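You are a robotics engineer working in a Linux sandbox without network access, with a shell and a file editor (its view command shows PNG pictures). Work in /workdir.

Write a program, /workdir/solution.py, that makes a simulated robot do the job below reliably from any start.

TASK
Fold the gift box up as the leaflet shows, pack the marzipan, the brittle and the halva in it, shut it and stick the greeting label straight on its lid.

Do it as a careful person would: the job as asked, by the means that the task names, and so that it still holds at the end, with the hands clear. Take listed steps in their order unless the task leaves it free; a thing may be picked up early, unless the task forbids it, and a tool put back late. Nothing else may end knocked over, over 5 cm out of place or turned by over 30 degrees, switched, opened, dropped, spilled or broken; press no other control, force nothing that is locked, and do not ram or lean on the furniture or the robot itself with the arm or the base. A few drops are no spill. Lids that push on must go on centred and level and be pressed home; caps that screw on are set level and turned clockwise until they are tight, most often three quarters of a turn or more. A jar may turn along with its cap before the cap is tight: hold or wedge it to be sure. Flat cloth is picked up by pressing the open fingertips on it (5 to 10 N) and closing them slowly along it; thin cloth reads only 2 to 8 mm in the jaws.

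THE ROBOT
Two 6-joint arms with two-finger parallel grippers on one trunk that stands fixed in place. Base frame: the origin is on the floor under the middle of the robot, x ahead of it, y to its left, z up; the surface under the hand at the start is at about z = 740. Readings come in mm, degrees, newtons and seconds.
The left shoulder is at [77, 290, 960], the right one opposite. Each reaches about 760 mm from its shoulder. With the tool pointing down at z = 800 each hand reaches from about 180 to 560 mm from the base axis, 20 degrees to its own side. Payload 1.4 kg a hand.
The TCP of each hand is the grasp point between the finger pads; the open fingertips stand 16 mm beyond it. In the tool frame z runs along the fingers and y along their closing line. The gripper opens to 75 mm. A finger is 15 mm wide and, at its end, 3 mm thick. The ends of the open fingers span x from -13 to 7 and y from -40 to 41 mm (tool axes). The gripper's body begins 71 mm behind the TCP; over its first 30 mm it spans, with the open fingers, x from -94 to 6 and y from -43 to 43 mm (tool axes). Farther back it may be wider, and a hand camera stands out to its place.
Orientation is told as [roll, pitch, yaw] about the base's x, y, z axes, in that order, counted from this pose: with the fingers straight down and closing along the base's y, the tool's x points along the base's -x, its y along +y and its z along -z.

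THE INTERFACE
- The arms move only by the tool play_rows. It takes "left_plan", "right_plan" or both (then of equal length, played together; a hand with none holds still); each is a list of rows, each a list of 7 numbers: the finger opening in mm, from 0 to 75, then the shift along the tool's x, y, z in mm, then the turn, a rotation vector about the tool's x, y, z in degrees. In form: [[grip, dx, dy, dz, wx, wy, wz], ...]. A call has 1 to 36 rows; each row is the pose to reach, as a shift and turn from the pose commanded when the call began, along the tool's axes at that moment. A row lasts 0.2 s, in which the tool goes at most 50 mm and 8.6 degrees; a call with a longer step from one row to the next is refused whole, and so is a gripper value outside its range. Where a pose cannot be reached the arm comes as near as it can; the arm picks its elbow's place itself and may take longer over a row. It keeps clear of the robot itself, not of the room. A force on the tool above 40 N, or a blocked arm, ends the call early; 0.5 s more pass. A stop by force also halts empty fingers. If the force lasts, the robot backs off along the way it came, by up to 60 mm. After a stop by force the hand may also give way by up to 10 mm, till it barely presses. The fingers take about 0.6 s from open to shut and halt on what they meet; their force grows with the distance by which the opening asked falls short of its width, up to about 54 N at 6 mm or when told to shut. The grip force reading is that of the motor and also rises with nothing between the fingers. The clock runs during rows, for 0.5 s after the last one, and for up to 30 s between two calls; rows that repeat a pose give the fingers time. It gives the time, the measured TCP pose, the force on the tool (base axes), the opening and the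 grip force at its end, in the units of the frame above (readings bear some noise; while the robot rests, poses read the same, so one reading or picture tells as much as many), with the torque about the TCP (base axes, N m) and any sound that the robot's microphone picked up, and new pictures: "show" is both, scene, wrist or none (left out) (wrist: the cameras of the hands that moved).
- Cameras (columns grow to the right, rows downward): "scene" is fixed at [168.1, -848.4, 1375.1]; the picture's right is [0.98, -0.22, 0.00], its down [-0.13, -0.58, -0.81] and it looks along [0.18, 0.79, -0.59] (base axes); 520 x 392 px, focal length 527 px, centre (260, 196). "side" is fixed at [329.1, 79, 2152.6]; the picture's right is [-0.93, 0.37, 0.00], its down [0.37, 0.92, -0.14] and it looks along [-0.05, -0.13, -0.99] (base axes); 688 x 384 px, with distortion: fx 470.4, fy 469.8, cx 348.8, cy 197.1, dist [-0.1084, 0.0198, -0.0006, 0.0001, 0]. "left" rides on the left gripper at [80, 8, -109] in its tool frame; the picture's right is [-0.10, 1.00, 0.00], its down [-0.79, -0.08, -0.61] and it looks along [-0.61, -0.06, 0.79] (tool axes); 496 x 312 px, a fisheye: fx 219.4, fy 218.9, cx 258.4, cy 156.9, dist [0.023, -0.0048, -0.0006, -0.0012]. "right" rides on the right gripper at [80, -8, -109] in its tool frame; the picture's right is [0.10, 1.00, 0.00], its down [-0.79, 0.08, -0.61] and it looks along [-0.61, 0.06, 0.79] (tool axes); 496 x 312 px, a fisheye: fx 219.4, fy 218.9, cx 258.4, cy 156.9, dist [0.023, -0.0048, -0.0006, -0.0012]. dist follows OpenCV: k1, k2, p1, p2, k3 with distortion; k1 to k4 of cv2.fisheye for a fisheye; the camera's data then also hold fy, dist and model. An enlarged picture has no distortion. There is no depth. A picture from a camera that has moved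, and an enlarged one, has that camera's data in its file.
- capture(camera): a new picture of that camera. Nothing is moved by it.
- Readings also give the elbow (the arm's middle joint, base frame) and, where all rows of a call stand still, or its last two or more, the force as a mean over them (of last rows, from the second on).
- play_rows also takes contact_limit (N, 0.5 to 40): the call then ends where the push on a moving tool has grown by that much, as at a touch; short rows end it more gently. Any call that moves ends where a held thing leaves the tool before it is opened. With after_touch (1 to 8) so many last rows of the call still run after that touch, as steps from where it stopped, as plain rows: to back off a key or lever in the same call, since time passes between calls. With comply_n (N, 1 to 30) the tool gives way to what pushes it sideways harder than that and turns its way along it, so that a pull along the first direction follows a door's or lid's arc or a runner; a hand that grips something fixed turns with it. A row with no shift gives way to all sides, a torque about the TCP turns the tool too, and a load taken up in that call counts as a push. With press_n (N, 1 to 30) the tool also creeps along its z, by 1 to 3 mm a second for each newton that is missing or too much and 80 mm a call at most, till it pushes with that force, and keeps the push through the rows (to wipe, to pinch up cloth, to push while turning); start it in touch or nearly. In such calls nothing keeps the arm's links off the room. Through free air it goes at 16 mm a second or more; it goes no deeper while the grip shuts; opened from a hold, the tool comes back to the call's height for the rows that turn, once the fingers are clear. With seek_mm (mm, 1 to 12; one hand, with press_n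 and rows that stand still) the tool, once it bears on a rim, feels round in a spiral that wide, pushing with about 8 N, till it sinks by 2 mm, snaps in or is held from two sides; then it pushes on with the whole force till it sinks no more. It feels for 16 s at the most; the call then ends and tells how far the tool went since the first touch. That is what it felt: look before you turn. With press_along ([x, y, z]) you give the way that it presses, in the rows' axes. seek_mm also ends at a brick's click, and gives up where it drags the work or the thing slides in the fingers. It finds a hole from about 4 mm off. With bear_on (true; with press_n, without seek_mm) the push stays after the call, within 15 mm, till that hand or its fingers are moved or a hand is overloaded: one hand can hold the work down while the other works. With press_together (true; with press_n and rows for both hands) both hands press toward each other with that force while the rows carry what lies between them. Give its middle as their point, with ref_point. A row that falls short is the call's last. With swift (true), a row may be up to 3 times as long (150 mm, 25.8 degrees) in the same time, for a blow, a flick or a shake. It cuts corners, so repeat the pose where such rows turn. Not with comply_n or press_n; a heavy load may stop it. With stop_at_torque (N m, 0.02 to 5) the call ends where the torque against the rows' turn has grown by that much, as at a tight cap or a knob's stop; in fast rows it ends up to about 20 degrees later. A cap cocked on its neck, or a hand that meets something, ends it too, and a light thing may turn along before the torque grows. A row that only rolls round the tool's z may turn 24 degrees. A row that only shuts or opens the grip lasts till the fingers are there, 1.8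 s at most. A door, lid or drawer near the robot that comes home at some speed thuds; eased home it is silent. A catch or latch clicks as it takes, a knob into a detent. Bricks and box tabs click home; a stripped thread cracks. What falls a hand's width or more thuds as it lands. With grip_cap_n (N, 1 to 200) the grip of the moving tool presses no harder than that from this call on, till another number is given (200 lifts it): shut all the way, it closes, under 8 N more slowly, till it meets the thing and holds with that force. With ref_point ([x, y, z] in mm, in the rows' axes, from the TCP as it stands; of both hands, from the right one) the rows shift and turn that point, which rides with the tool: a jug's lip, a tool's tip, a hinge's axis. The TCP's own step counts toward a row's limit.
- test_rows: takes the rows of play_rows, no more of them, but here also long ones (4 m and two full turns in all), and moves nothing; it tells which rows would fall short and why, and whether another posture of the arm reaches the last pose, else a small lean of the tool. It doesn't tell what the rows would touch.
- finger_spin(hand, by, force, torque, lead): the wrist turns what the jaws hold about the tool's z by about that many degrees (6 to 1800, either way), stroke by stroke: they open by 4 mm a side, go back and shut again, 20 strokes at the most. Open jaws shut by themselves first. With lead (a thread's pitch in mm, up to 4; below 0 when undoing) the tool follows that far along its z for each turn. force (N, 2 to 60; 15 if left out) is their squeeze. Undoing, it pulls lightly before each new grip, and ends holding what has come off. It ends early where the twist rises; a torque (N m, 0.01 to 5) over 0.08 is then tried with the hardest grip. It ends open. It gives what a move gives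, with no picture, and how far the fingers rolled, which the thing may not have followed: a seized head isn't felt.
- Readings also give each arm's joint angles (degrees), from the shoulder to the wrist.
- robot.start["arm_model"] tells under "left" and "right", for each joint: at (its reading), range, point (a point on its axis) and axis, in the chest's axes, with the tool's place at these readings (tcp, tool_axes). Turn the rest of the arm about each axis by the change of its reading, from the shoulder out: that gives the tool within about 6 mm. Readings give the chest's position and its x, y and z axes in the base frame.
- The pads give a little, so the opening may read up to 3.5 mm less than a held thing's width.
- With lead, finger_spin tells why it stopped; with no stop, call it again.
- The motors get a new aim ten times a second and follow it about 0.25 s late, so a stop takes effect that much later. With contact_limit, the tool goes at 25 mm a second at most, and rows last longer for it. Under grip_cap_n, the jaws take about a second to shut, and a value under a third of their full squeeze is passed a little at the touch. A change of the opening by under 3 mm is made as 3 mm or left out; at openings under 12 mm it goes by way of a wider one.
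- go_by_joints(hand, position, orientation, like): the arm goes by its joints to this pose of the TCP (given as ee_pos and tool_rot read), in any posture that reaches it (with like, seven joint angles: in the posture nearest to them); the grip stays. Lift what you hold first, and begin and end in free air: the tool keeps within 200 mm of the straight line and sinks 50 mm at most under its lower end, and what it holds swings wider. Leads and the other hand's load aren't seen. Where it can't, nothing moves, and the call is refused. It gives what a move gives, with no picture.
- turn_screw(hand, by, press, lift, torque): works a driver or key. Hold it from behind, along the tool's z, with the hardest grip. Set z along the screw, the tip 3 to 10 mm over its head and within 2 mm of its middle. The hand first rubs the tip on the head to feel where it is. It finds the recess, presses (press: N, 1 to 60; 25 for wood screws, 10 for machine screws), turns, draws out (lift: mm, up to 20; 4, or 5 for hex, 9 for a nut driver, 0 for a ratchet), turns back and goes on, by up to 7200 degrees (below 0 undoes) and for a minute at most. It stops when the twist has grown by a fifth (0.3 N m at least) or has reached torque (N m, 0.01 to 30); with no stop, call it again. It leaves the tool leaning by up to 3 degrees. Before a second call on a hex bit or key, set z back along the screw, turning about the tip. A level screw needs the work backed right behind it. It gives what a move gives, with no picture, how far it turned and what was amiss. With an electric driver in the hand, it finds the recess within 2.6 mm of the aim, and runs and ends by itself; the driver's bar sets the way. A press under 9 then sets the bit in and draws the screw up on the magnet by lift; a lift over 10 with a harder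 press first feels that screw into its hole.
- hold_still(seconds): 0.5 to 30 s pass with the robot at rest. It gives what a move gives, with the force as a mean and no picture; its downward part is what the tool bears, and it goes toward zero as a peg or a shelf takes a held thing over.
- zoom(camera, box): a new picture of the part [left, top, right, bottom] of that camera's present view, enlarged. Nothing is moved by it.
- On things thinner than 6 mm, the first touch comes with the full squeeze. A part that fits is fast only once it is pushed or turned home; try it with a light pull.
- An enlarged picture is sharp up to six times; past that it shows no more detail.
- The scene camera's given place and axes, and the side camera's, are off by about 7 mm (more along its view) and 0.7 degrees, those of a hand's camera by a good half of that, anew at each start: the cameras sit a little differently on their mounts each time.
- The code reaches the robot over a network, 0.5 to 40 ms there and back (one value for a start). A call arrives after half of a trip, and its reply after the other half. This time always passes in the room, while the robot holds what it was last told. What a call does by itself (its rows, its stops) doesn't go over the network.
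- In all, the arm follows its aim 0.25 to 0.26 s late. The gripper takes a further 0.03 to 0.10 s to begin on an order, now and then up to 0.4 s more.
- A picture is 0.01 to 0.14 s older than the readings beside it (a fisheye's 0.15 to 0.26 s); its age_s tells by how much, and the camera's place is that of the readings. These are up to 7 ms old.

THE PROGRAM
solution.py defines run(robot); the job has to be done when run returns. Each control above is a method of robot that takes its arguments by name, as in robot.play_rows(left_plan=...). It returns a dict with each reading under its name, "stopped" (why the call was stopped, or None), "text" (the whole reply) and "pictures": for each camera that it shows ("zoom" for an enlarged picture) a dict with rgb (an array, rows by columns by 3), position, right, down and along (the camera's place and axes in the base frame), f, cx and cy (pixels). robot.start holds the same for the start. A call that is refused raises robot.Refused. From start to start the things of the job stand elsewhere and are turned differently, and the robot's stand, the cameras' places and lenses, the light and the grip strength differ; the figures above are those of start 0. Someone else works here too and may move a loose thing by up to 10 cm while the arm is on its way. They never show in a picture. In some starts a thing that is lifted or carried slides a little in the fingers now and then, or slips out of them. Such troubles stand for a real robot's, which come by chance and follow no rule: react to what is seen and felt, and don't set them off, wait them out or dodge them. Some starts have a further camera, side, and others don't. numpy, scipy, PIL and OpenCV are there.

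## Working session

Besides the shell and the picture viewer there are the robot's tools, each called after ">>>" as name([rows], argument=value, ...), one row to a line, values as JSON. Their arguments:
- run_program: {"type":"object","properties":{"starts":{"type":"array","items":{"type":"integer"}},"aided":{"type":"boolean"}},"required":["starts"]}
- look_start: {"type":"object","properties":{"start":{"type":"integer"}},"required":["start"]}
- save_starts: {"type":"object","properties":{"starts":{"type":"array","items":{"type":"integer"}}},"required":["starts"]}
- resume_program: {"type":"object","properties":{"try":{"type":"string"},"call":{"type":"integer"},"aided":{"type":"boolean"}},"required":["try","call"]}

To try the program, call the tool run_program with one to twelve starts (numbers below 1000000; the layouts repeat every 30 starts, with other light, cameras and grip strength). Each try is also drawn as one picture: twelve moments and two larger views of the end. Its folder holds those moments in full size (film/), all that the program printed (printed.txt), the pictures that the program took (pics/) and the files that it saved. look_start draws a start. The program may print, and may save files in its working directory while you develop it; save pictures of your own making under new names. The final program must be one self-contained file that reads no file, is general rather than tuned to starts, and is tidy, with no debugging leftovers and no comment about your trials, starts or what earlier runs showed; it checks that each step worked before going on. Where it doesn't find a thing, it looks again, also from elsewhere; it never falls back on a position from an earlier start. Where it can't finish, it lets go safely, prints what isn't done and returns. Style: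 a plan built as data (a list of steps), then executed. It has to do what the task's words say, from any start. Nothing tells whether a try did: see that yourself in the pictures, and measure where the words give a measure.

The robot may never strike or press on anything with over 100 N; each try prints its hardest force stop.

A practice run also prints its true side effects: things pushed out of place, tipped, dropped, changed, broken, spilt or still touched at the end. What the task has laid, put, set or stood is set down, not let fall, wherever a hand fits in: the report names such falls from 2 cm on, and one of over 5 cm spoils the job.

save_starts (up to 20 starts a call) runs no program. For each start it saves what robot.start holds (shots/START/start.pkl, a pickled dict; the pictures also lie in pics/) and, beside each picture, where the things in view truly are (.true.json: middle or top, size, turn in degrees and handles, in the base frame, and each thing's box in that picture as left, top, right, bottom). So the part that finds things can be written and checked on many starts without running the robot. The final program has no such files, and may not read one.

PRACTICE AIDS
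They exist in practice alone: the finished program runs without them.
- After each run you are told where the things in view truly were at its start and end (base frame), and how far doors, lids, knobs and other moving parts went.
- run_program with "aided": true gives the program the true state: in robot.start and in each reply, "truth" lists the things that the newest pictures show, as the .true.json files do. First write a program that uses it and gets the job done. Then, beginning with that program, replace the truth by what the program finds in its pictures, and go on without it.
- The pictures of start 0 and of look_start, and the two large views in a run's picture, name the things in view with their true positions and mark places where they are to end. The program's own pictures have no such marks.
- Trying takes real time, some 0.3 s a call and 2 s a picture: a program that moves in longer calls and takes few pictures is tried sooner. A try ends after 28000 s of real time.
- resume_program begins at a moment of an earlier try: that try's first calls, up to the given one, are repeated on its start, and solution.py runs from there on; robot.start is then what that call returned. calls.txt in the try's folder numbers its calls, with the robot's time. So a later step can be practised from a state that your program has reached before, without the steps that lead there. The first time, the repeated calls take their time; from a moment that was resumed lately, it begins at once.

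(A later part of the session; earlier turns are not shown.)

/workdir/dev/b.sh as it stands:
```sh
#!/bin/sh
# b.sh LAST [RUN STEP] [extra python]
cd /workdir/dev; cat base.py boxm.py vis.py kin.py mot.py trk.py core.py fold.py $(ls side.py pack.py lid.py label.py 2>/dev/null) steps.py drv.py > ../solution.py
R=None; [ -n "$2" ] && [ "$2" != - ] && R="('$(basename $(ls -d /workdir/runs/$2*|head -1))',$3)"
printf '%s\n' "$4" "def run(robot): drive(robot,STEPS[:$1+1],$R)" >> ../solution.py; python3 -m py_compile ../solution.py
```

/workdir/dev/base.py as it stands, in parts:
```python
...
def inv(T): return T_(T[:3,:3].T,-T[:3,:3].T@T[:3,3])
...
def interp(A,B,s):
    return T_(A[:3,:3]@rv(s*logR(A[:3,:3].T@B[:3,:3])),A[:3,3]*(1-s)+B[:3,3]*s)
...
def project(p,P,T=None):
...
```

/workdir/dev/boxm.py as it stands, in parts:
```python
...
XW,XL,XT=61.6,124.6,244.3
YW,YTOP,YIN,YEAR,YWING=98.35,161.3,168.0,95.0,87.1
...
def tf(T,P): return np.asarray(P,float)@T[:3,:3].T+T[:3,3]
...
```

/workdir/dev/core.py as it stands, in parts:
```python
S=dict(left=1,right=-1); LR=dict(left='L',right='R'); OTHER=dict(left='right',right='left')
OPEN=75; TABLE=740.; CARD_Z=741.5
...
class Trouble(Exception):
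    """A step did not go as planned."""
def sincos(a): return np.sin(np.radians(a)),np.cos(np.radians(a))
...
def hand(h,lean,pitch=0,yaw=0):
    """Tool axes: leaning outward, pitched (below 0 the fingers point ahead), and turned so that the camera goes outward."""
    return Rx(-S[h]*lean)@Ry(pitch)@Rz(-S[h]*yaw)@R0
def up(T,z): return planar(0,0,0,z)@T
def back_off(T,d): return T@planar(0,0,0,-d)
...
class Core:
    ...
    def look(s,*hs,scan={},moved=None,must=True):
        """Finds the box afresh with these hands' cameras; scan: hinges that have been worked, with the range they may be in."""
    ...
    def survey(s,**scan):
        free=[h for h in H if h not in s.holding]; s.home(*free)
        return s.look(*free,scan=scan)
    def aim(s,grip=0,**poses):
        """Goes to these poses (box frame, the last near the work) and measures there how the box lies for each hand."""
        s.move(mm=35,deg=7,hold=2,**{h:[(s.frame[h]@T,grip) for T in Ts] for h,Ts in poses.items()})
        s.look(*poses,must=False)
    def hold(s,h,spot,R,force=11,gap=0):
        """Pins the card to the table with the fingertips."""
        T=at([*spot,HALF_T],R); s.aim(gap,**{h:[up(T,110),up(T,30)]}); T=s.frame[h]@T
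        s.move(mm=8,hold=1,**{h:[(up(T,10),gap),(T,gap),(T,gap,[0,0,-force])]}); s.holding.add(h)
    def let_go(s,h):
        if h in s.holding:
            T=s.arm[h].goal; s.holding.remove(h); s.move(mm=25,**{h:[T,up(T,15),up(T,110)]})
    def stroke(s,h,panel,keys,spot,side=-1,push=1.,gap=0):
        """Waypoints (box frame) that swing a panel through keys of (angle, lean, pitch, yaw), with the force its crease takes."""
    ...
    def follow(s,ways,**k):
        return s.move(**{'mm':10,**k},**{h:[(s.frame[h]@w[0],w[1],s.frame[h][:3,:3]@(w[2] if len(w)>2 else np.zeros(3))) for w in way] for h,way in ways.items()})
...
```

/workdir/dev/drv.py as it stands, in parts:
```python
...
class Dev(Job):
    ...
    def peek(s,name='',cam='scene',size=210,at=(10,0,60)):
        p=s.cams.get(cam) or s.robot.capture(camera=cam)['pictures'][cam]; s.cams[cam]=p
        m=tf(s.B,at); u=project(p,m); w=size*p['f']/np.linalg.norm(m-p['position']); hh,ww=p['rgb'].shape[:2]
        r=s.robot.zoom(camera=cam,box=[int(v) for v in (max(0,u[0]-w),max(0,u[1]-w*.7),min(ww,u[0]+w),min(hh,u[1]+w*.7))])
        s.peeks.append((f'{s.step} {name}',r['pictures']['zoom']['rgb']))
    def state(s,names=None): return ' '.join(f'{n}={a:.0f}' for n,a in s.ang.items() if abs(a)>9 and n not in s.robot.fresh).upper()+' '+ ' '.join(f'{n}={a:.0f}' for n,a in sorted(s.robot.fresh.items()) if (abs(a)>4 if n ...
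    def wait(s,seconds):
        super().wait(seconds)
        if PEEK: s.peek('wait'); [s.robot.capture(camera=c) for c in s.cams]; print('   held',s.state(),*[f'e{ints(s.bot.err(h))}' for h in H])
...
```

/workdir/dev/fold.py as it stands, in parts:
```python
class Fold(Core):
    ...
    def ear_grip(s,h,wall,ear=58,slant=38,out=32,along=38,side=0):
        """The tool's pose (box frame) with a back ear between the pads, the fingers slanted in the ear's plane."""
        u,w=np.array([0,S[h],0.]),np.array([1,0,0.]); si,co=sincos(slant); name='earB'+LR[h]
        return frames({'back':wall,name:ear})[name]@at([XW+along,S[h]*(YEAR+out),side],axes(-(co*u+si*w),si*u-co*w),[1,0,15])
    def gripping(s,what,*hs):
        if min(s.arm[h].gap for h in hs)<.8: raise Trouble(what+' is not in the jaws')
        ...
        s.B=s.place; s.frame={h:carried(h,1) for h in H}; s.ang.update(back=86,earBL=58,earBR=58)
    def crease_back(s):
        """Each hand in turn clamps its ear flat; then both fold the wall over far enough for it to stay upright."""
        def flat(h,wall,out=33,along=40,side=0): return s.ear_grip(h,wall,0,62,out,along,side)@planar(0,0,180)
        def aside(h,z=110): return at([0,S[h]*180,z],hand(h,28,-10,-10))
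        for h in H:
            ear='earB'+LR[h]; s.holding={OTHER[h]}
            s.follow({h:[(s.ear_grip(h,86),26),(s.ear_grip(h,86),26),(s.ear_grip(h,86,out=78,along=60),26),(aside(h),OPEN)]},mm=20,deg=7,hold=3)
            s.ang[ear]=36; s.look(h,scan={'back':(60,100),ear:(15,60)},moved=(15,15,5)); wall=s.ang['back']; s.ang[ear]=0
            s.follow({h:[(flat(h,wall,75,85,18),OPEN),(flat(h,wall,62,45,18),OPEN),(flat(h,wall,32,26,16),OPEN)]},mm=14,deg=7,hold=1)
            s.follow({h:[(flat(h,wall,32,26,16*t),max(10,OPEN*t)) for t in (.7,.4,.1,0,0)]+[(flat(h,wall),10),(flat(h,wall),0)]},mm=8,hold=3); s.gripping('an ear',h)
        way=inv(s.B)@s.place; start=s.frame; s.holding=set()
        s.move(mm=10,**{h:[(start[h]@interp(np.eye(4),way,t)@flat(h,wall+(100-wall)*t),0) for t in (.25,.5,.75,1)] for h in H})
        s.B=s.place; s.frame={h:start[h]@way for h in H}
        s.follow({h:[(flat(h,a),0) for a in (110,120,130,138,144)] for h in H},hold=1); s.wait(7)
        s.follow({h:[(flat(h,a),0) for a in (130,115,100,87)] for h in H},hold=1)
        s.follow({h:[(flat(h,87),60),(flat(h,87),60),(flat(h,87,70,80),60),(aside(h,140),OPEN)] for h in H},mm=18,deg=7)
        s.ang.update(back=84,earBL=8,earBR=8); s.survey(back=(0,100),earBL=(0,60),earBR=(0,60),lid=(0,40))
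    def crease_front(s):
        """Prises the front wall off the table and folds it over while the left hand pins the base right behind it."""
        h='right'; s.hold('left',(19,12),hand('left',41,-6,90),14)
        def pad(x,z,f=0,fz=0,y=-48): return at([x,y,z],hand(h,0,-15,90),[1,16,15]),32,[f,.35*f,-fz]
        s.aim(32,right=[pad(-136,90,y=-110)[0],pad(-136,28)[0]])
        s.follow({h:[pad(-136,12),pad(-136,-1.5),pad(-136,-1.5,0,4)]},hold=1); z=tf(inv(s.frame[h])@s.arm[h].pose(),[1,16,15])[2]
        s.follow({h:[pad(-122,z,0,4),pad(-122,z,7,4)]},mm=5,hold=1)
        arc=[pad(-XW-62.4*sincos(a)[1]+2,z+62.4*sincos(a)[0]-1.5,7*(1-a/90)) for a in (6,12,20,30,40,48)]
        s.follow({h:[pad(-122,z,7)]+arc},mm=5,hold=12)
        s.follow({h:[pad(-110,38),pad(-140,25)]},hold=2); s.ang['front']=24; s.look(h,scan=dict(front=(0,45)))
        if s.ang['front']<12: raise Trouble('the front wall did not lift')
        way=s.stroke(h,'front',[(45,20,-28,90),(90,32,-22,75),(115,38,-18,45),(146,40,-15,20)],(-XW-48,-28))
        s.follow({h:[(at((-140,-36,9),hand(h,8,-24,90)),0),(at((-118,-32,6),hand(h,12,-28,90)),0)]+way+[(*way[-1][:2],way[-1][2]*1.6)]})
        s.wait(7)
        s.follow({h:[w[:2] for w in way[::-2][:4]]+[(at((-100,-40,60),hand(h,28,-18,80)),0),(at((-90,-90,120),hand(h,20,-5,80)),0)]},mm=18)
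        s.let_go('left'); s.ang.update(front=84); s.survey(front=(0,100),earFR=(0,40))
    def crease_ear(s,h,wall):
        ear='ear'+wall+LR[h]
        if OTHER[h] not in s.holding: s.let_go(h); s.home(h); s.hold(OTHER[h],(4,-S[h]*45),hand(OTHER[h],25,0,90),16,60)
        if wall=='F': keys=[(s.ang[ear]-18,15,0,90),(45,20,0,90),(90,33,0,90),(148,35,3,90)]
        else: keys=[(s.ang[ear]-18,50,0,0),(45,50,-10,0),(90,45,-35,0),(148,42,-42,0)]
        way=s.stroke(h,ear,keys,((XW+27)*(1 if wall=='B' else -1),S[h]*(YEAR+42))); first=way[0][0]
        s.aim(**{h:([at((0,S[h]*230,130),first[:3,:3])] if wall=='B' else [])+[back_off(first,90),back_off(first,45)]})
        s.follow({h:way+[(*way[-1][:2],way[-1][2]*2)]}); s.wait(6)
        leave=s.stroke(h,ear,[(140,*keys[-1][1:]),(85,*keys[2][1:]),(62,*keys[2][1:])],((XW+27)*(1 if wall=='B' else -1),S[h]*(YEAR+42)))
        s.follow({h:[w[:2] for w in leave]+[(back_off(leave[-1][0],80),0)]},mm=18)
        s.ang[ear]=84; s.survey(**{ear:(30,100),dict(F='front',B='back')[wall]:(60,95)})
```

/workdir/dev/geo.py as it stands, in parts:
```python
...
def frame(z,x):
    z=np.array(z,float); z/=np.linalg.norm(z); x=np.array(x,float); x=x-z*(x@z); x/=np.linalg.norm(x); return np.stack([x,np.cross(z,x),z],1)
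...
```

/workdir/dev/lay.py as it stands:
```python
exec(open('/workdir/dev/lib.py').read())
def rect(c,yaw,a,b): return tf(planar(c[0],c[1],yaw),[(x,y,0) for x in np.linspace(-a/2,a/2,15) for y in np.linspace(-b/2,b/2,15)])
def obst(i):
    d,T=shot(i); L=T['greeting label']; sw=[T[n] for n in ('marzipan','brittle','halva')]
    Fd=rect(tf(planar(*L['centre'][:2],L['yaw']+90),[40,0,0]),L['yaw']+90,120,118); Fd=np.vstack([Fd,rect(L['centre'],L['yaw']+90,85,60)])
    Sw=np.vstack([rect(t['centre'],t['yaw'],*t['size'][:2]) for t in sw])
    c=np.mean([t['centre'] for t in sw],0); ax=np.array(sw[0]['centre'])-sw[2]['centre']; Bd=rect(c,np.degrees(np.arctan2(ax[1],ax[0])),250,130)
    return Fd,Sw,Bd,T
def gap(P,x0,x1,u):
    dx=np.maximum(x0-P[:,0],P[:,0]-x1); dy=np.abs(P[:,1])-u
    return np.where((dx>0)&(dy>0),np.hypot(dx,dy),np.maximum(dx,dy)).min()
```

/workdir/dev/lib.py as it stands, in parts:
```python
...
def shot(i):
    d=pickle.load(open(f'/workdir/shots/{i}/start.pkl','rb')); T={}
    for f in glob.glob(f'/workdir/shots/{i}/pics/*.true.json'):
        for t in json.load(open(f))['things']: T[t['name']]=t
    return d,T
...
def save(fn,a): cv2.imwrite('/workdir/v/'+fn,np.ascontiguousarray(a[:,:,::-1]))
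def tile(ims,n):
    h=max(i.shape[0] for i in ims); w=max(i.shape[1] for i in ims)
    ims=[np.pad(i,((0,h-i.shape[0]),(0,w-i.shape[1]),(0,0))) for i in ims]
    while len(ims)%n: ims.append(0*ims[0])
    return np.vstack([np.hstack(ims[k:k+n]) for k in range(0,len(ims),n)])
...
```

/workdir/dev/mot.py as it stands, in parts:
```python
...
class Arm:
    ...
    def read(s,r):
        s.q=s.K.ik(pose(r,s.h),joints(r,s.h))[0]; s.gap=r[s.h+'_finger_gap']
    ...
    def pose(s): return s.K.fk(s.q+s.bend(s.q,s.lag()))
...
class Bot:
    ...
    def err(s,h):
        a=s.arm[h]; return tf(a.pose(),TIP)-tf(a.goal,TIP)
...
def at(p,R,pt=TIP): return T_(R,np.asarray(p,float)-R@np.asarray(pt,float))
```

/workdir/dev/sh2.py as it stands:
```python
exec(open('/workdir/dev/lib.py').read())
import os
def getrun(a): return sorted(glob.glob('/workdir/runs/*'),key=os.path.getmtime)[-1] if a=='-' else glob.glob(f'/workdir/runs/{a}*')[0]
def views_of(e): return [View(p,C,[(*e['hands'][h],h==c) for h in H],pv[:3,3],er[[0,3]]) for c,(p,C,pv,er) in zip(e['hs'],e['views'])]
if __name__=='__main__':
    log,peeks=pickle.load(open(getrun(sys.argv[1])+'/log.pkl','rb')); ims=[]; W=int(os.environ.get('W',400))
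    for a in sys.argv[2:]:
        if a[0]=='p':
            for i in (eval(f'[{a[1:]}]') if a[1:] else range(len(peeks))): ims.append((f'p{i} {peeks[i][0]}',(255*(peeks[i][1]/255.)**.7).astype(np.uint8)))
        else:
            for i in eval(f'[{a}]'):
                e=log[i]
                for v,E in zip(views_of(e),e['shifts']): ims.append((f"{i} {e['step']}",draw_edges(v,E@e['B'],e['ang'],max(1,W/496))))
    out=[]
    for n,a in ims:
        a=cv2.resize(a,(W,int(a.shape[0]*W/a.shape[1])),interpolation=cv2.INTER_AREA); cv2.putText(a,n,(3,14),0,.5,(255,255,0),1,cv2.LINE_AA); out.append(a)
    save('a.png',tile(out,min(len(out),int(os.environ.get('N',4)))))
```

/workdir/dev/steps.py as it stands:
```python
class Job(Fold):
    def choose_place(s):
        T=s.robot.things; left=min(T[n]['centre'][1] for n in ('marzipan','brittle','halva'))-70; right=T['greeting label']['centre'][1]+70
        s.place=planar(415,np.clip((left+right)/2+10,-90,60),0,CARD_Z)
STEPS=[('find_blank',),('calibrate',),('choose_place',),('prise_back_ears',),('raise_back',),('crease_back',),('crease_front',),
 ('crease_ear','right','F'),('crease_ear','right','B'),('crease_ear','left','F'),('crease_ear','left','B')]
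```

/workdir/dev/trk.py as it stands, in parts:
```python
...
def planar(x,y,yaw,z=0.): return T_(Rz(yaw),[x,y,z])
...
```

```bash
cd /workdir; cat > /tmp/t3.py <<'E'
exec(open('/workdir/dev/lay.py').read())
ims=[]
for i in (9,0,4,15,3,28):
    Fd,Sw,Bd,T=obst(i); d,_=shot(i); P=d['pictures']; p=P['side'] if 'side' in P else P['scene']
    im=cv2.resize((255*(p['rgb']/255)**.7).astype(np.uint8),None,fx=2,fy=2)
    for Q,z,c in ((Fd[:225],815,(255,0,0)),(Fd[225:],815,(255,255,0)),(Bd,748,(0,0,255))):
        u=project(p,Q+[0,0,z])*2; cv2.polylines(im,[cv2.convexHull(u.astype(np.int32))],True,c,1)
    u=project(p,np.array([420,-70,760.]))*2; im=np.pad(im,((300,300),(400,400),(0,0)))[int(u[1])+300-200:int(u[1])+300+200,int(u[0])+400-370:int(u[0])+400+370].copy()
    cv2.putText(im,f"{i}",(3,24),0,.9,(255,255,0),2); ims.append(cv2.resize(im,None,fx=.65,fy=.65,interpolation=cv2.INTER_AREA))
save('a.png',tile(ims,3))
E
python3 /tmp/t3.py
```

```text
(no output)
```

View /workdir/v/a.png

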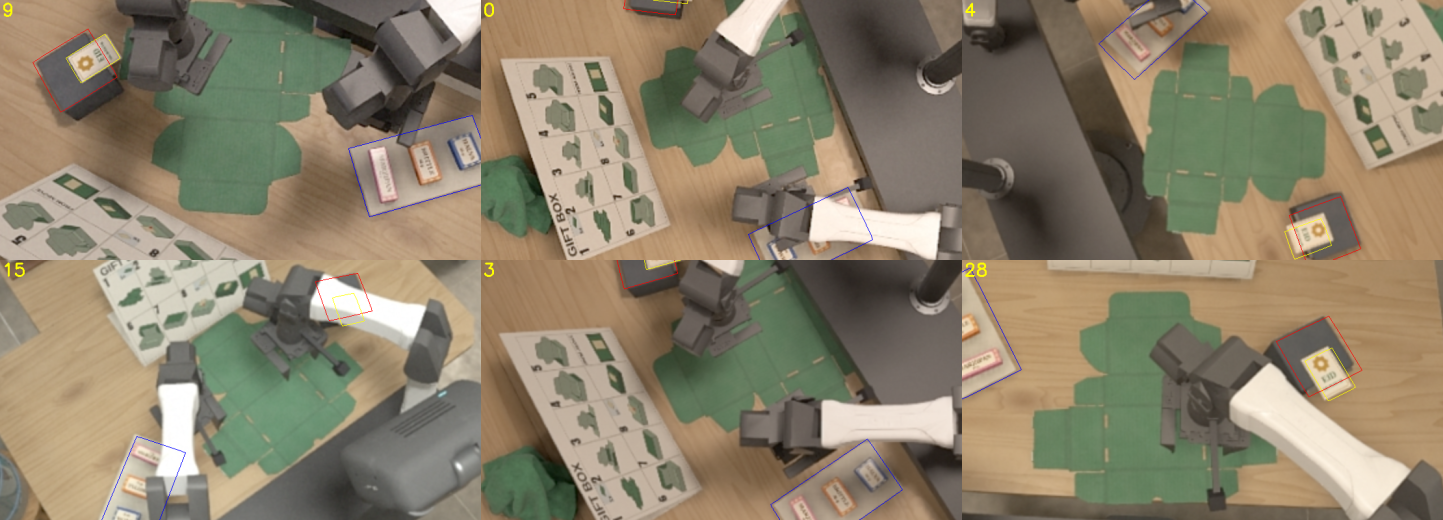

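```bash
cd /workdir; python3 - <<'E'
t=open('dev/fold.py').read()
a=t.index("    def crease_back"); b=t.index("    def crease_front")
new='''    def crease_back(s):
        """The left hand clamps its ear flat, the right pushes the other flat; then the left folds the wall far over, so that it stays upright."""
        def flat(wall,out=33,along=40,side=0): return s.ear_grip('left',wall,0,62,out,along,side)@planar(0,0,180)
        def aside(h,y=180,z=110): return at([0,S[h]*y,z],hand(h,28,-10,-10))
        def release(h):
            s.holding={OTHER[h]}; s.ang['earB'+LR[h]]=34
            s.follow({h:[(s.ear_grip(h,86),26),(s.ear_grip(h,86),26),(s.ear_grip(h,86,out=70,along=70),26),(aside(h),OPEN)]},mm=20,deg=7,hold=3)
            s.look(h,scan={'back':(60,100),'earB'+LR[h]:(15,60)},moved=(15,15,5))
        release('left'); wall=s.ang['back']; s.ang['earBL']=2
        s.follow({'left':[(flat(wall,75,85,18),OPEN),(flat(wall,62,55,18),OPEN),(flat(wall,33,34,16),OPEN)]},mm=14,deg=7,hold=1)
        s.follow({'left':[(flat(wall,33,34,16*t),max(10,OPEN*t)) for t in (.7,.4,.1,0)]+[(flat(wall),10),(flat(wall),0)]},mm=8,hold=3); s.gripping('the ear','left')
        release('right'); way=s.stroke('right','earBR',[(s.ang['earBR']+22,8,-36,90),(-4,8,-36,90)],(XW+28,-YEAR-40),1)
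        s.follow({'right':[(up(way[0][0],70),0)]},mm=25,deg=7); s.follow({'right':[way[0][:2]]+way}); s.wait(5)
        s.follow({'right':[way[0][:2],(up(way[0][0],70),0),(at([-20,-250,160],hand('right',15,0,60)),0)]},mm=25,deg=7)
        s.follow({'left':[(flat(a),0) for a in (95,105,115,125,135,143)]},hold=1); s.wait(8)
        s.follow({'left':[(flat(a),0) for a in (130,115,100,87)]+[(flat(87),60),(flat(87,side=12),60),(flat(87,70,80,12),60),(aside('left',z=140),OPEN)]},mm=15,deg=7)
        s.holding=set(); s.ang.update(back=80,earBL=8,earBR=10); s.survey(back=(0,100),earBL=(0,60),earBR=(0,60),lid=(0,40))
'''
open('dev/fold.py','w').write(t[:a]+new+t[b:])
E
dev/b.sh 8 044 4
```

```text
(no output)
```

>>> resume_program(try="044_start7", call=41, aided=true)

```text
start 7: the program ran to its end; ended at 220 s after 67 calls; force stops 1, the hardest at 45 N; side effects: none; picture: runs/047_start7/film.png
truly, at the start (base frame, mm): gift box middle [317.0, -31.0, 741.0], turned -97.0 degrees; marzipan middle [570.0, 432.0, 757.0], turned 165.0 degrees; gift box inside top [321.0, -31.0, 743.0], turned -97.0 degrees; brittle middle [555.0, 351.0, 756.0], turned 169.0 degrees; halva middle [539.0, 271.0, 757.0], turned 173.0 degrees; greeting label middle [469.0, -362.0, 815.0], turned -106.0 degrees; gift box front wall middle [225.0, -19.0, 741.0], turned to 0.0 degrees (shut 90.0, open 0.0); gift box right front ear middle [211.0, -140.0, 741.0], turned to -0.0 degrees (shut 90.0, open 0.0); gift box right outer wall middle [301.0, -160.0, 741.0], turned to 0.0 degrees (shut 90.0, open 0.0); gift box right wall top middle [296.0, -194.0, 741.0], turned to 0.0 degrees (shut 90.0, open 0.0); gift box back wall middle [410.0, -43.0, 741.0],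 turned to -0.0 degrees (shut 90.0, open 0.0); gift box right back ear middle [393.0, -164.0, 741.0], turned to 0.0 degrees (shut 90.0, open 0.0); gift box left front ear middle [242.0, 102.0, 741.0], turned to -0.0 degrees (shut 90.0, open 0.0); gift box right inner wall middle [292.0, -228.0, 741.0], turned to 0.0 degrees (shut 90.0, open 0.0); gift box left outer wall middle [334.0, 98.0, 741.0], turned to 0.0 degrees (shut 90.0, open 0.0); gift box left wall top middle [339.0, 133.0, 741.0], turned to 0.0 degrees (shut 90.0, open 0.0)
truly, at the end (base frame, mm): gift box middle [462.0, -32.0, 741.0], turned -70.0 degrees; marzipan middle [570.0, 432.0, 757.0], turned 165.0 degrees; gift box inside top [466.0, -30.0, 743.0], turned -70.0 degrees; brittle middle [555.0, 351.0, 756.0], turned 169.0 degrees; halva middle [539.0, 271.0, 757.0], turned 173.0 degrees; greeting label middle [469.0, -362.0, 815.0], turned -106.0 degrees; gift box left outer wall middle [419.0, 91.0, 742.0], turned to 0.5 degrees (shut 90.0, open 0.0); gift box back wall middle [529.0, -8.0, 772.0], turned to 72.5 degrees (shut 90.0, open 0.0); gift box front wall middle [376.0, -62.0, 749.0], turned to 14.7 degrees (shut 90.0, open 0.0); gift box left back ear middle [482.0, 104.0, 772.0], turned to 13.7 degrees (shut 90.0, open 0.0); gift box left front ear middle [336.0, 53.0, 750.0], turned to 0.9 degrees (shut 90.0, open 0.0); gift box left wall top middle [407.0, 124.0, 742.0], turned to -0.0 degrees (shut 90.0, open 0.0); gift box right lid wing middle [593.0, -103.0, 860.0], turned to -1.3 degrees (shut 90.0, open 0.0); gift box lid middle [555.0, 1.0, 859.0], turned to -0.1 degrees (shut 90.0, open 0.0); gift box left inner wall middle [396.0, 156.0, 742.0], turned to 0.1 degrees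 (shut 90.0, open 0.0); gift box left lid wing middle [518.0, 105.0, 860.0], turned to 0.0 degrees (shut 90.0, open 0.0)
truly, parts that move: gift box front wall turns from 90 (shut) to 0 (open) degrees: 0 at the start, 0 to 15.7 on the way, 14.7 at the end; gift box right front ear turns from 90 (shut) to 0 (open) degrees: -0 at the start, -0.8 to 0.2 on the way, -0.8 at the end; gift box right outer wall turns from 90 (shut) to 0 (open) degrees: 0 at the start, 0 to 0.3 on the way, 0.1 at the end; gift box right wall top turns from 90 (shut) to 0 (open) degrees: 0 at the start, 0 to 1.1 on the way, 0.2 at the end; gift box back wall turns from 90 (shut) to 0 (open) degrees: -0 at the start, -0 to 138.3 on the way, 72.5 at the end; gift box right back ear turns from 90 (shut) to 0 (open) degrees: 0 at the start, 0 to 58.9 on the way, 5.6 at the end; gift box left front ear turns from 90 (shut) to 0 (open) degrees: -0 at the start, -0 to 2.4 on the way, 0.9 at the end; gift box right inner wall turns from 90 (shut) to 0 (open) degrees: 0 at the start, 0 to 1.3 on the way, 0.3 at the end
   held  back=84 earBR=8 e-3,4,-2 e0,1,-0
   held EARBR=32 back=138 e-6,-1,5 e-1,-2,0
5 crease_back @ 63 417,-40,1,0 BACK=78 earBL=14
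  look#3 l 265 0.78 d5,-8,-1
   held  back=73 earBL=14 front=4 e17,7,-3 e-64,-18,-29
6 crease_front @ 83 449,-43,13,0 FRONT=15 BACK=72 earBL=14
  look#7 l 229 0.86 d4,-9,-1
  look#8 r 143 0.66 d4,-8,-1
STOP stopped in row 4 (right hand): the force on the tool passed its limit at 45 N (the readings are from after the stop); the commanded pose is now the measured one
   held  back=73 earBL=14 front=16 e-2,3,1 e4,1,-0
  look#9 r 239 0.80 d4,-8,-2 front=90(15)
7 crease_ear right F @ 97 462,-32,20,0 EARFR=54 back=72 earBL=14 front=15
unreachable right [ 479.8 -224.4  931.3] [ 13.2 -16.4  73.6] [  7.7  48.5  46.5  88.   69.9 -68.8] 23.558472701373802
  look#10 r 236 0.66 d5,-6,-1 front=90(15)
unreachable right [ 612.1 -173.3  796.9] [50.2 -0.5 18.3] [  1.7  80.9  28.2  76.1  42.2 -21.3] 125.76907645277757
   held EARFR=54 back=72 earBL=14 earBR=6 front=15 e2,6,2 e-1,12,2
unreachable right [ 497.3 -199.   942.2] [  4.  -14.5  93.2] [ 12.9  47.7  44.6  88.   75.1 -81. ] 10.494142876394168
  look#11 r 213 0.61 d5,-8,-1 front=89(15)
TROUBLE 8crease_ear the box is not to be made out
```

```bash
cd /workdir; W=480 N=3 python3 dev/sh2.py - 4,5 p2; python3 - <<'E'
import pickle
log,_=pickle.load(open('/workdir/runs/047_start7/log.pkl','rb'))
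for e in log[2:7]: print(e['step'],e['hs'],round(e['ang']['front']),e['true'].get('front'),e['trueB'][:2,3])
E
```

```text
5crease_back ('left', 'right') 0 None [417. -40.]
6crease_front ('left',) 0 1.2 [417. -40.]
6crease_front ('right',) 0 1.2 [417. -41.]
6crease_front ('right',) 15 12.0 [420. -42.]
6crease_front ('left', 'right') 15 None [449. -43.]
```

View /workdir/v/a.png

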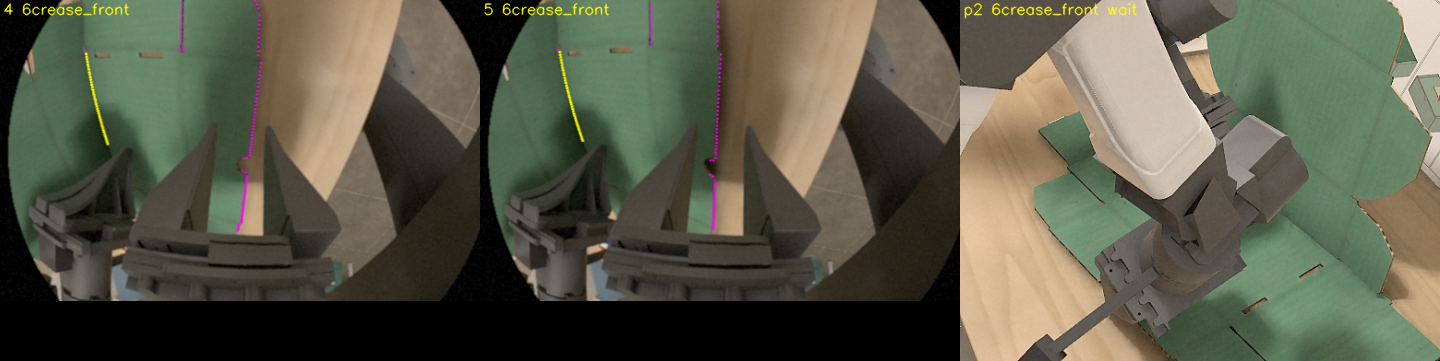

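```bash
cd /workdir; python3 - <<'E'
t=open('dev/fold.py').read()
a=t.index("    def crease_front"); b=t.index("    def crease_ear")
new='''    def lift_front(s):
        """Prises the front wall off the table with a finger pad, while the left hand pins the base right behind it."""
        h='right'; gap=46; s.hold('left',(19,12),hand('left',41,-6,90),14)
        def pad(x,z,f=0,fz=0,y=-48): return at([x,y,z],hand(h,0,-16,90),[1,gap/2,15]),gap,[f,.35*f,-fz]
        def arc(angles,below,force): return [pad(-XW-62.4*sincos(a)[1]+2,floor+62.4*sincos(a)[0]-below,force*(1-a/90)) for a in angles]
        s.aim(gap,right=[pad(-136,90,y=-110)[0],pad(-136,28)[0]])
        s.follow({h:[pad(-136,12),pad(-136,-1.5),pad(-136,-1.5,0,4)]},hold=1); floor=max(-3,tf(inv(s.frame[h])@s.arm[h].pose(),[1,gap/2,15])[2])
        s.follow({h:[pad(-122,floor,0,4),pad(-122,floor,7,4)]},mm=5,hold=1)
        s.follow({h:[pad(-122,floor,7)]+arc((6,12,18,24,30),1.5,6)},mm=5,hold=10); s.peek('prised'); print(s.state(['front']),s.bot.err(h))
        s.follow({h:[pad(-122,22),pad(-134,14),pad(-134,floor+1)]},hold=1)
        s.follow({h:[pad(-120,floor+1)]+arc((16,22,30,40,50,60,70),13,2)},mm=7,hold=12); s.peek('lifted'); print(s.state(['front']),s.bot.err(h))
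        s.follow({h:[pad(-112,32),pad(-138,30)]},hold=3); s.ang['front']=36; s.look(h,scan=dict(front=(0,60)))
        if s.ang['front']<24: raise Trouble('the front wall did not lift')
    def crease_front(s):
        h='right'; way=s.stroke(h,'front',[(s.ang['front']+5,14,-28,90),(90,32,-22,75),(115,38,-18,45),(146,40,-15,20)],(-XW-46,-28))
        s.follow({h:[(up(back_off(way[0][0],8),-6)@planar(0,22,0),0)]+way+[(*way[-1][:2],way[-1][2]*1.6)]})
        s.wait(8)
        s.follow({h:[w[:2] for w in way[::-2][:4]]+[(at((-100,-40,60),hand(h,28,-18,80)),0),(at((-90,-90,120),hand(h,20,-5,80)),0)]},mm=18)
        s.let_go('left'); s.ang.update(front=80); s.survey(front=(0,100),earFR=(0,40))
        if s.ang['front']<70: raise Trouble('the front wall does not stand')
'''
open('dev/fold.py','w').write(t[:a]+new+t[b:])
t=open('dev/steps.py').read(); open('dev/steps.py','w').write(t.replace("('crease_front',)","('lift_front',),('crease_front',)"))
E
dev/b.sh 7 047 5
```

```text
(no output)
```

>>> resume_program(try="047_start7", call=63, aided=true)

```text
start 7: the program ran to its end; ended at 149 s after 15 calls; force stops 0; side effects: eid box is still touched; picture: runs/048_start7/film.png
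truly, at the start (base frame, mm): gift box middle [317.0, -31.0, 741.0], turned -97.0 degrees; marzipan middle [570.0, 432.0, 757.0], turned 165.0 degrees; gift box inside top [321.0, -31.0, 743.0], turned -97.0 degrees; brittle middle [555.0, 351.0, 756.0], turned 169.0 degrees; halva middle [539.0, 271.0, 757.0], turned 173.0 degrees; greeting label middle [469.0, -362.0, 815.0], turned -106.0 degrees; gift box front wall middle [225.0, -19.0, 741.0], turned to 0.0 degrees (shut 90.0, open 0.0); gift box right front ear middle [211.0, -140.0, 741.0], turned to -0.0 degrees (shut 90.0, open 0.0); gift box right outer wall middle [301.0, -160.0, 741.0], turned to 0.0 degrees (shut 90.0, open 0.0); gift box right wall top middle [296.0, -194.0, 741.0], turned to 0.0 degrees (shut 90.0, open 0.0); gift box back wall middle [410.0, -43.0, 741.0], turned to -0.0 degrees (shut 90.0, open 0.0); gift box right back ear middle [393.0, -164.0, 741.0], turned to 0.0 degrees (shut 90.0, open 0.0); gift box left front ear middle [242.0, 102.0, 741.0], turned to -0.0 degrees (shut 90.0, open 0.0); gift box right inner wall middle [292.0, -228.0, 741.0], turned to 0.0 degrees (shut 90.0, open 0.0); gift box left outer wall middle [334.0, 98.0, 741.0], turned to 0.0 degrees (shut 90.0, open 0.0); gift box left wall top middle [339.0, 133.0, 741.0], turned to 0.0 degrees (shut 90.0, open 0.0)
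truly, at the end (base frame, mm): gift box middle [420.0, -42.0, 741.0], turned -88.0 degrees; marzipan middle [570.0, 432.0, 757.0], turned 165.0 degrees; gift box inside top [424.0, -42.0, 743.0], turned -88.0 degrees; brittle middle [555.0, 351.0, 756.0], turned 169.0 degrees; halva middle [539.0, 271.0, 757.0], turned 173.0 degrees; greeting label middle [469.0, -362.0, 815.0], turned -106.0 degrees; gift box back wall middle [489.0, -39.0, 772.0], turned to 77.3 degrees (shut 90.0, open 0.0); gift box front wall middle [328.0, -45.0, 745.0], turned to 7.3 degrees (shut 90.0, open 0.0); gift box right front ear middle [333.0, -167.0, 745.0], turned to 0.2 degrees (shut 90.0, open 0.0); gift box left outer wall middle [416.0, 88.0, 742.0], turned to 0.0 degrees (shut 90.0, open 0.0); gift box left back ear middle [478.0, 82.0, 772.0], turned to 14.0 degrees (shut 90.0, open 0.0); gift box lid middle [509.0, -39.0, 861.0], turned to -0.4 degrees (shut 90.0, open 0.0); gift box left wall top middle [415.0, 123.0, 742.0], turned to 1.0 degrees (shut 90.0, open 0.0); gift box left front ear middle [325.0, 77.0, 746.0], turned to 1.1 degrees (shut 90.0, open 0.0); gift box left lid wing middle [506.0, 72.0, 862.0], turned to 0.0 degrees (shut 90.0, open 0.0); gift box right outer wall middle [425.0, -172.0, 742.0], turned to 0.2 degrees (shut 90.0, open 0.0)
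truly, parts that move: gift box front wall turns from 90 (shut) to 0 (open) degrees: 0 at the start, 0 to 21.8 on the way, 7.3 at the end; gift box right front ear turns from 90 (shut) to 0 (open) degrees: -0 at the start, -0 to 0.2 on the way, 0.2 at the end; gift box right outer wall turns from 90 (shut) to 0 (open) degrees: 0 at the start, 0 to 0.2 on the way, 0.2 at the end; gift box right wall top turns from 90 (shut) to 0 (open) degrees: 0 at the start, 0 to 1.1 on the way, 1.1 at the end; gift box back wall turns from 90 (shut) to 0 (open) degrees: -0 at the start, -0 to 138.3 on the way, 77.3 at the end; gift box right back ear turns from 90 (shut) to 0 (open) degrees: 0 at the start, 0 to 58.9 on the way, 5.1 at the end; gift box left front ear turns from 90 (shut) to 0 (open) degrees: -0 at the start, -0 to 2.4 on the way, 1.1 at the end; gift box right inner wall turns from 90 (shut) to 0 (open) degrees: 0 at the start, 0 to 1.3 on the way, 1.2 at the end
  look#0 l 266 0.80 d5,-8,-1
 front=22 [-0.5  2.1 -6.8]
 front=7 [-0.3  5.1  1.4]
TROUBLE 6lift_front the front wall did not lift
```

```bash
cd /workdir; python3 - <<'E'
t=open('dev/fold.py').read()
a=t.index("    def lift_front"); b=t.index("    def crease_front")
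new='''    def lift_front(s):
        """Prises the front wall off the table with a finger pad, while the left hand pins the base right behind it."""
        h='right'; gap=46; s.hold('left',(19,12),hand('left',41,-6,90),14)
        def pad(r,z,f=0,fz=0,y=-48): return at([-XW-r,y,z],hand(h,0,-18,90),[1,gap/2,15]),gap,[f,.35*f,-fz]
        s.aim(gap,right=[pad(74,90,y=-110)[0],pad(74,28)[0]])
        for _ in range(3):
            s.follow({h:[pad(74,12),pad(74,-1.5),pad(74,-1.5,0,4)]},hold=1); floor=max(-3,tf(inv(s.frame[h])@s.arm[h].pose(),[1,gap/2,15])[2])
            s.follow({h:[pad(r,floor+z,f,fz) for r,z,f,fz in prising(62.4,s.ang['front'],7,68)]},mm=6,hold=12); s.peek('lifted'); print(s.state(['front']),s.bot.err(h))
            s.follow({h:[pad(50,32),pad(76,30)]},hold=3); s.look(h,scan=dict(front=(0,60)))
            if s.ang['front']>24: return
        raise Trouble('the front wall did not lift')
'''
t=t[:a]+new+t[b:]
t='''def prising(length,start,squeeze,top):
    """The way of a pad that lifts a flap by its edge: distance from the hinge, height, squeeze, and press on the table."""
    edge=length*sincos(start)[1]-2; way=[(edge,0,0,4),(edge,0,squeeze,4),(edge,0,squeeze,4),(edge,0,squeeze,0)]
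    for a in np.linspace(start,top,9)[1:]:
        below=max(length*sincos(start)[0],np.interp(a,(22,55),(0,15)))
        way.append((length*sincos(a)[1]-2,length*sincos(a)[0]-below,squeeze*np.interp(a,(0,45,65),(1,.7,.1)),0))
    return way
'''+t
open('dev/fold.py','w').write(t)
E
dev/b.sh 7 047 5
```

```text
(no output)
```

>>> resume_program(try="047_start7", call=63, aided=true)

```text
start 7: the program ran to its end; ended at 195 s after 33 calls; force stops 0; side effects: none; picture: runs/049_start7/film.png
truly, at the start (base frame, mm): gift box middle [317.0, -31.0, 741.0], turned -97.0 degrees; marzipan middle [570.0, 432.0, 757.0], turned 165.0 degrees; gift box inside top [321.0, -31.0, 743.0], turned -97.0 degrees; brittle middle [555.0, 351.0, 756.0], turned 169.0 degrees; halva middle [539.0, 271.0, 757.0], turned 173.0 degrees; greeting label middle [469.0, -362.0, 815.0], turned -106.0 degrees; gift box front wall middle [225.0, -19.0, 741.0], turned to 0.0 degrees (shut 90.0, open 0.0); gift box right front ear middle [211.0, -140.0, 741.0], turned to -0.0 degrees (shut 90.0, open 0.0); gift box right outer wall middle [301.0, -160.0, 741.0], turned to 0.0 degrees (shut 90.0, open 0.0); gift box right wall top middle [296.0, -194.0, 741.0], turned to 0.0 degrees (shut 90.0, open 0.0); gift box back wall middle [410.0, -43.0, 741.0], turned to -0.0 degrees (shut 90.0, open 0.0); gift box right back ear middle [393.0, -164.0, 741.0], turned to 0.0 degrees (shut 90.0, open 0.0); gift box left front ear middle [242.0, 102.0, 741.0], turned to -0.0 degrees (shut 90.0, open 0.0); gift box right inner wall middle [292.0, -228.0, 741.0], turned to 0.0 degrees (shut 90.0, open 0.0); gift box left outer wall middle [334.0, 98.0, 741.0], turned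 to 0.0 degrees (shut 90.0, open 0.0); gift box left wall top middle [339.0, 133.0, 741.0], turned to 0.0 degrees (shut 90.0, open 0.0)
truly, at the end (base frame, mm): gift box middle [429.0, -44.0, 741.0], turned -85.0 degrees; marzipan middle [570.0, 432.0, 757.0], turned 165.0 degrees; gift box inside top [433.0, -43.0, 743.0], turned -85.0 degrees; brittle middle [555.0, 351.0, 756.0], turned 169.0 degrees; halva middle [539.0, 271.0, 757.0], turned 173.0 degrees; greeting label middle [469.0, -362.0, 815.0], turned -106.0 degrees; gift box left lid wing middle [510.0, 75.0, 862.0], turned to 0.0 degrees (shut 90.0, open 0.0); gift box right lid wing middle [531.0, -145.0, 862.0], turned to -1.3 degrees (shut 90.0, open 0.0); gift box right front ear middle [374.0, -172.0, 771.0], turned to -1.1 degrees (shut 90.0, open 0.0); gift box left front ear middle [352.0, 72.0, 771.0], turned to -1.1 degrees (shut 90.0, open 0.0); gift box left back ear middle [480.0, 83.0, 772.0], turned to 13.8 degrees (shut 90.0, open 0.0); gift box right back ear middle [507.0, -159.0, 771.0], turned to 5.3 degrees (shut 90.0, open 0.0); gift box right wall top middle [444.0, -208.0, 742.0], turned to 0.7 degrees (shut 90.0, open 0.0); gift box left wall top middle [414.0, 121.0, 742.0], turned to 0.8 degrees (shut 90.0, open 0.0); gift box right inner wall middle [448.0, -242.0, 742.0], turned to 0.8 degrees (shut 90.0, open 0.0); gift box left inner wall middle [411.0, 155.0, 742.0], turned to 0.5 degrees (shut 90.0, open 0.0)
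truly, parts that move: gift box front wall turns from 90 (shut) to 0 (open) degrees: 0 at the start, 0 to 137.6 on the way, 81.1 at the end; gift box right front ear turns from 90 (shut) to 0 (open) degrees: -0 at the start, -5.8 to 0.2 on the way, -1.1 at the end; gift box right outer wall turns from 90 (shut) to 0 (open) degrees: 0 at the start, 0 to 0.5 on the way, 0 at the end; gift box right wall top turns from 90 (shut) to 0 (open) degrees: 0 at the start, 0 to 1.1 on the way, 0.7 at the end; gift box back wall turns from 90 (shut) to 0 (open) degrees: -0 at the start, -0 to 78.6 on the way, 76 at the end; gift box right back ear turns from 90 (shut) to 0 (open) degrees: 0 at the start, 0 to 5.3 on the way, 5.3 at the end; gift box left front ear turns from 90 (shut) to 0 (open) degrees: -0 at the start, -5.8 to 1.2 on the way, -1.1 at the end; gift box right inner wall turns from 90 (shut) to 0 (open) degrees: 0 at the start, 0 to 1.2 on the way, 0.8 at the end
  look#0 l 269 0.79 d6,-8,-1
 front=8 [ 1.2  3.5 -1.1]
 front=40 [-16.1   0.9 -10.2]
 front=45 [-12.5   5.1  -8. ]
6 lift_front @ 86 430,-44,5,0  back=76 earBL=14 earBR=5 front=22
   held  back=76 earBL=14 earBR=5 earFL=-6 earFR=-6 front=138 e6,3,-3 e-1,3,2
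  look#5 lr 1005 0.82 d7,-5,-0 earFR=35(-1)
7 crease_front @ 96 429,-44,5,0 FRONT=81 BACK=76 earBL=14 earBR=5
```

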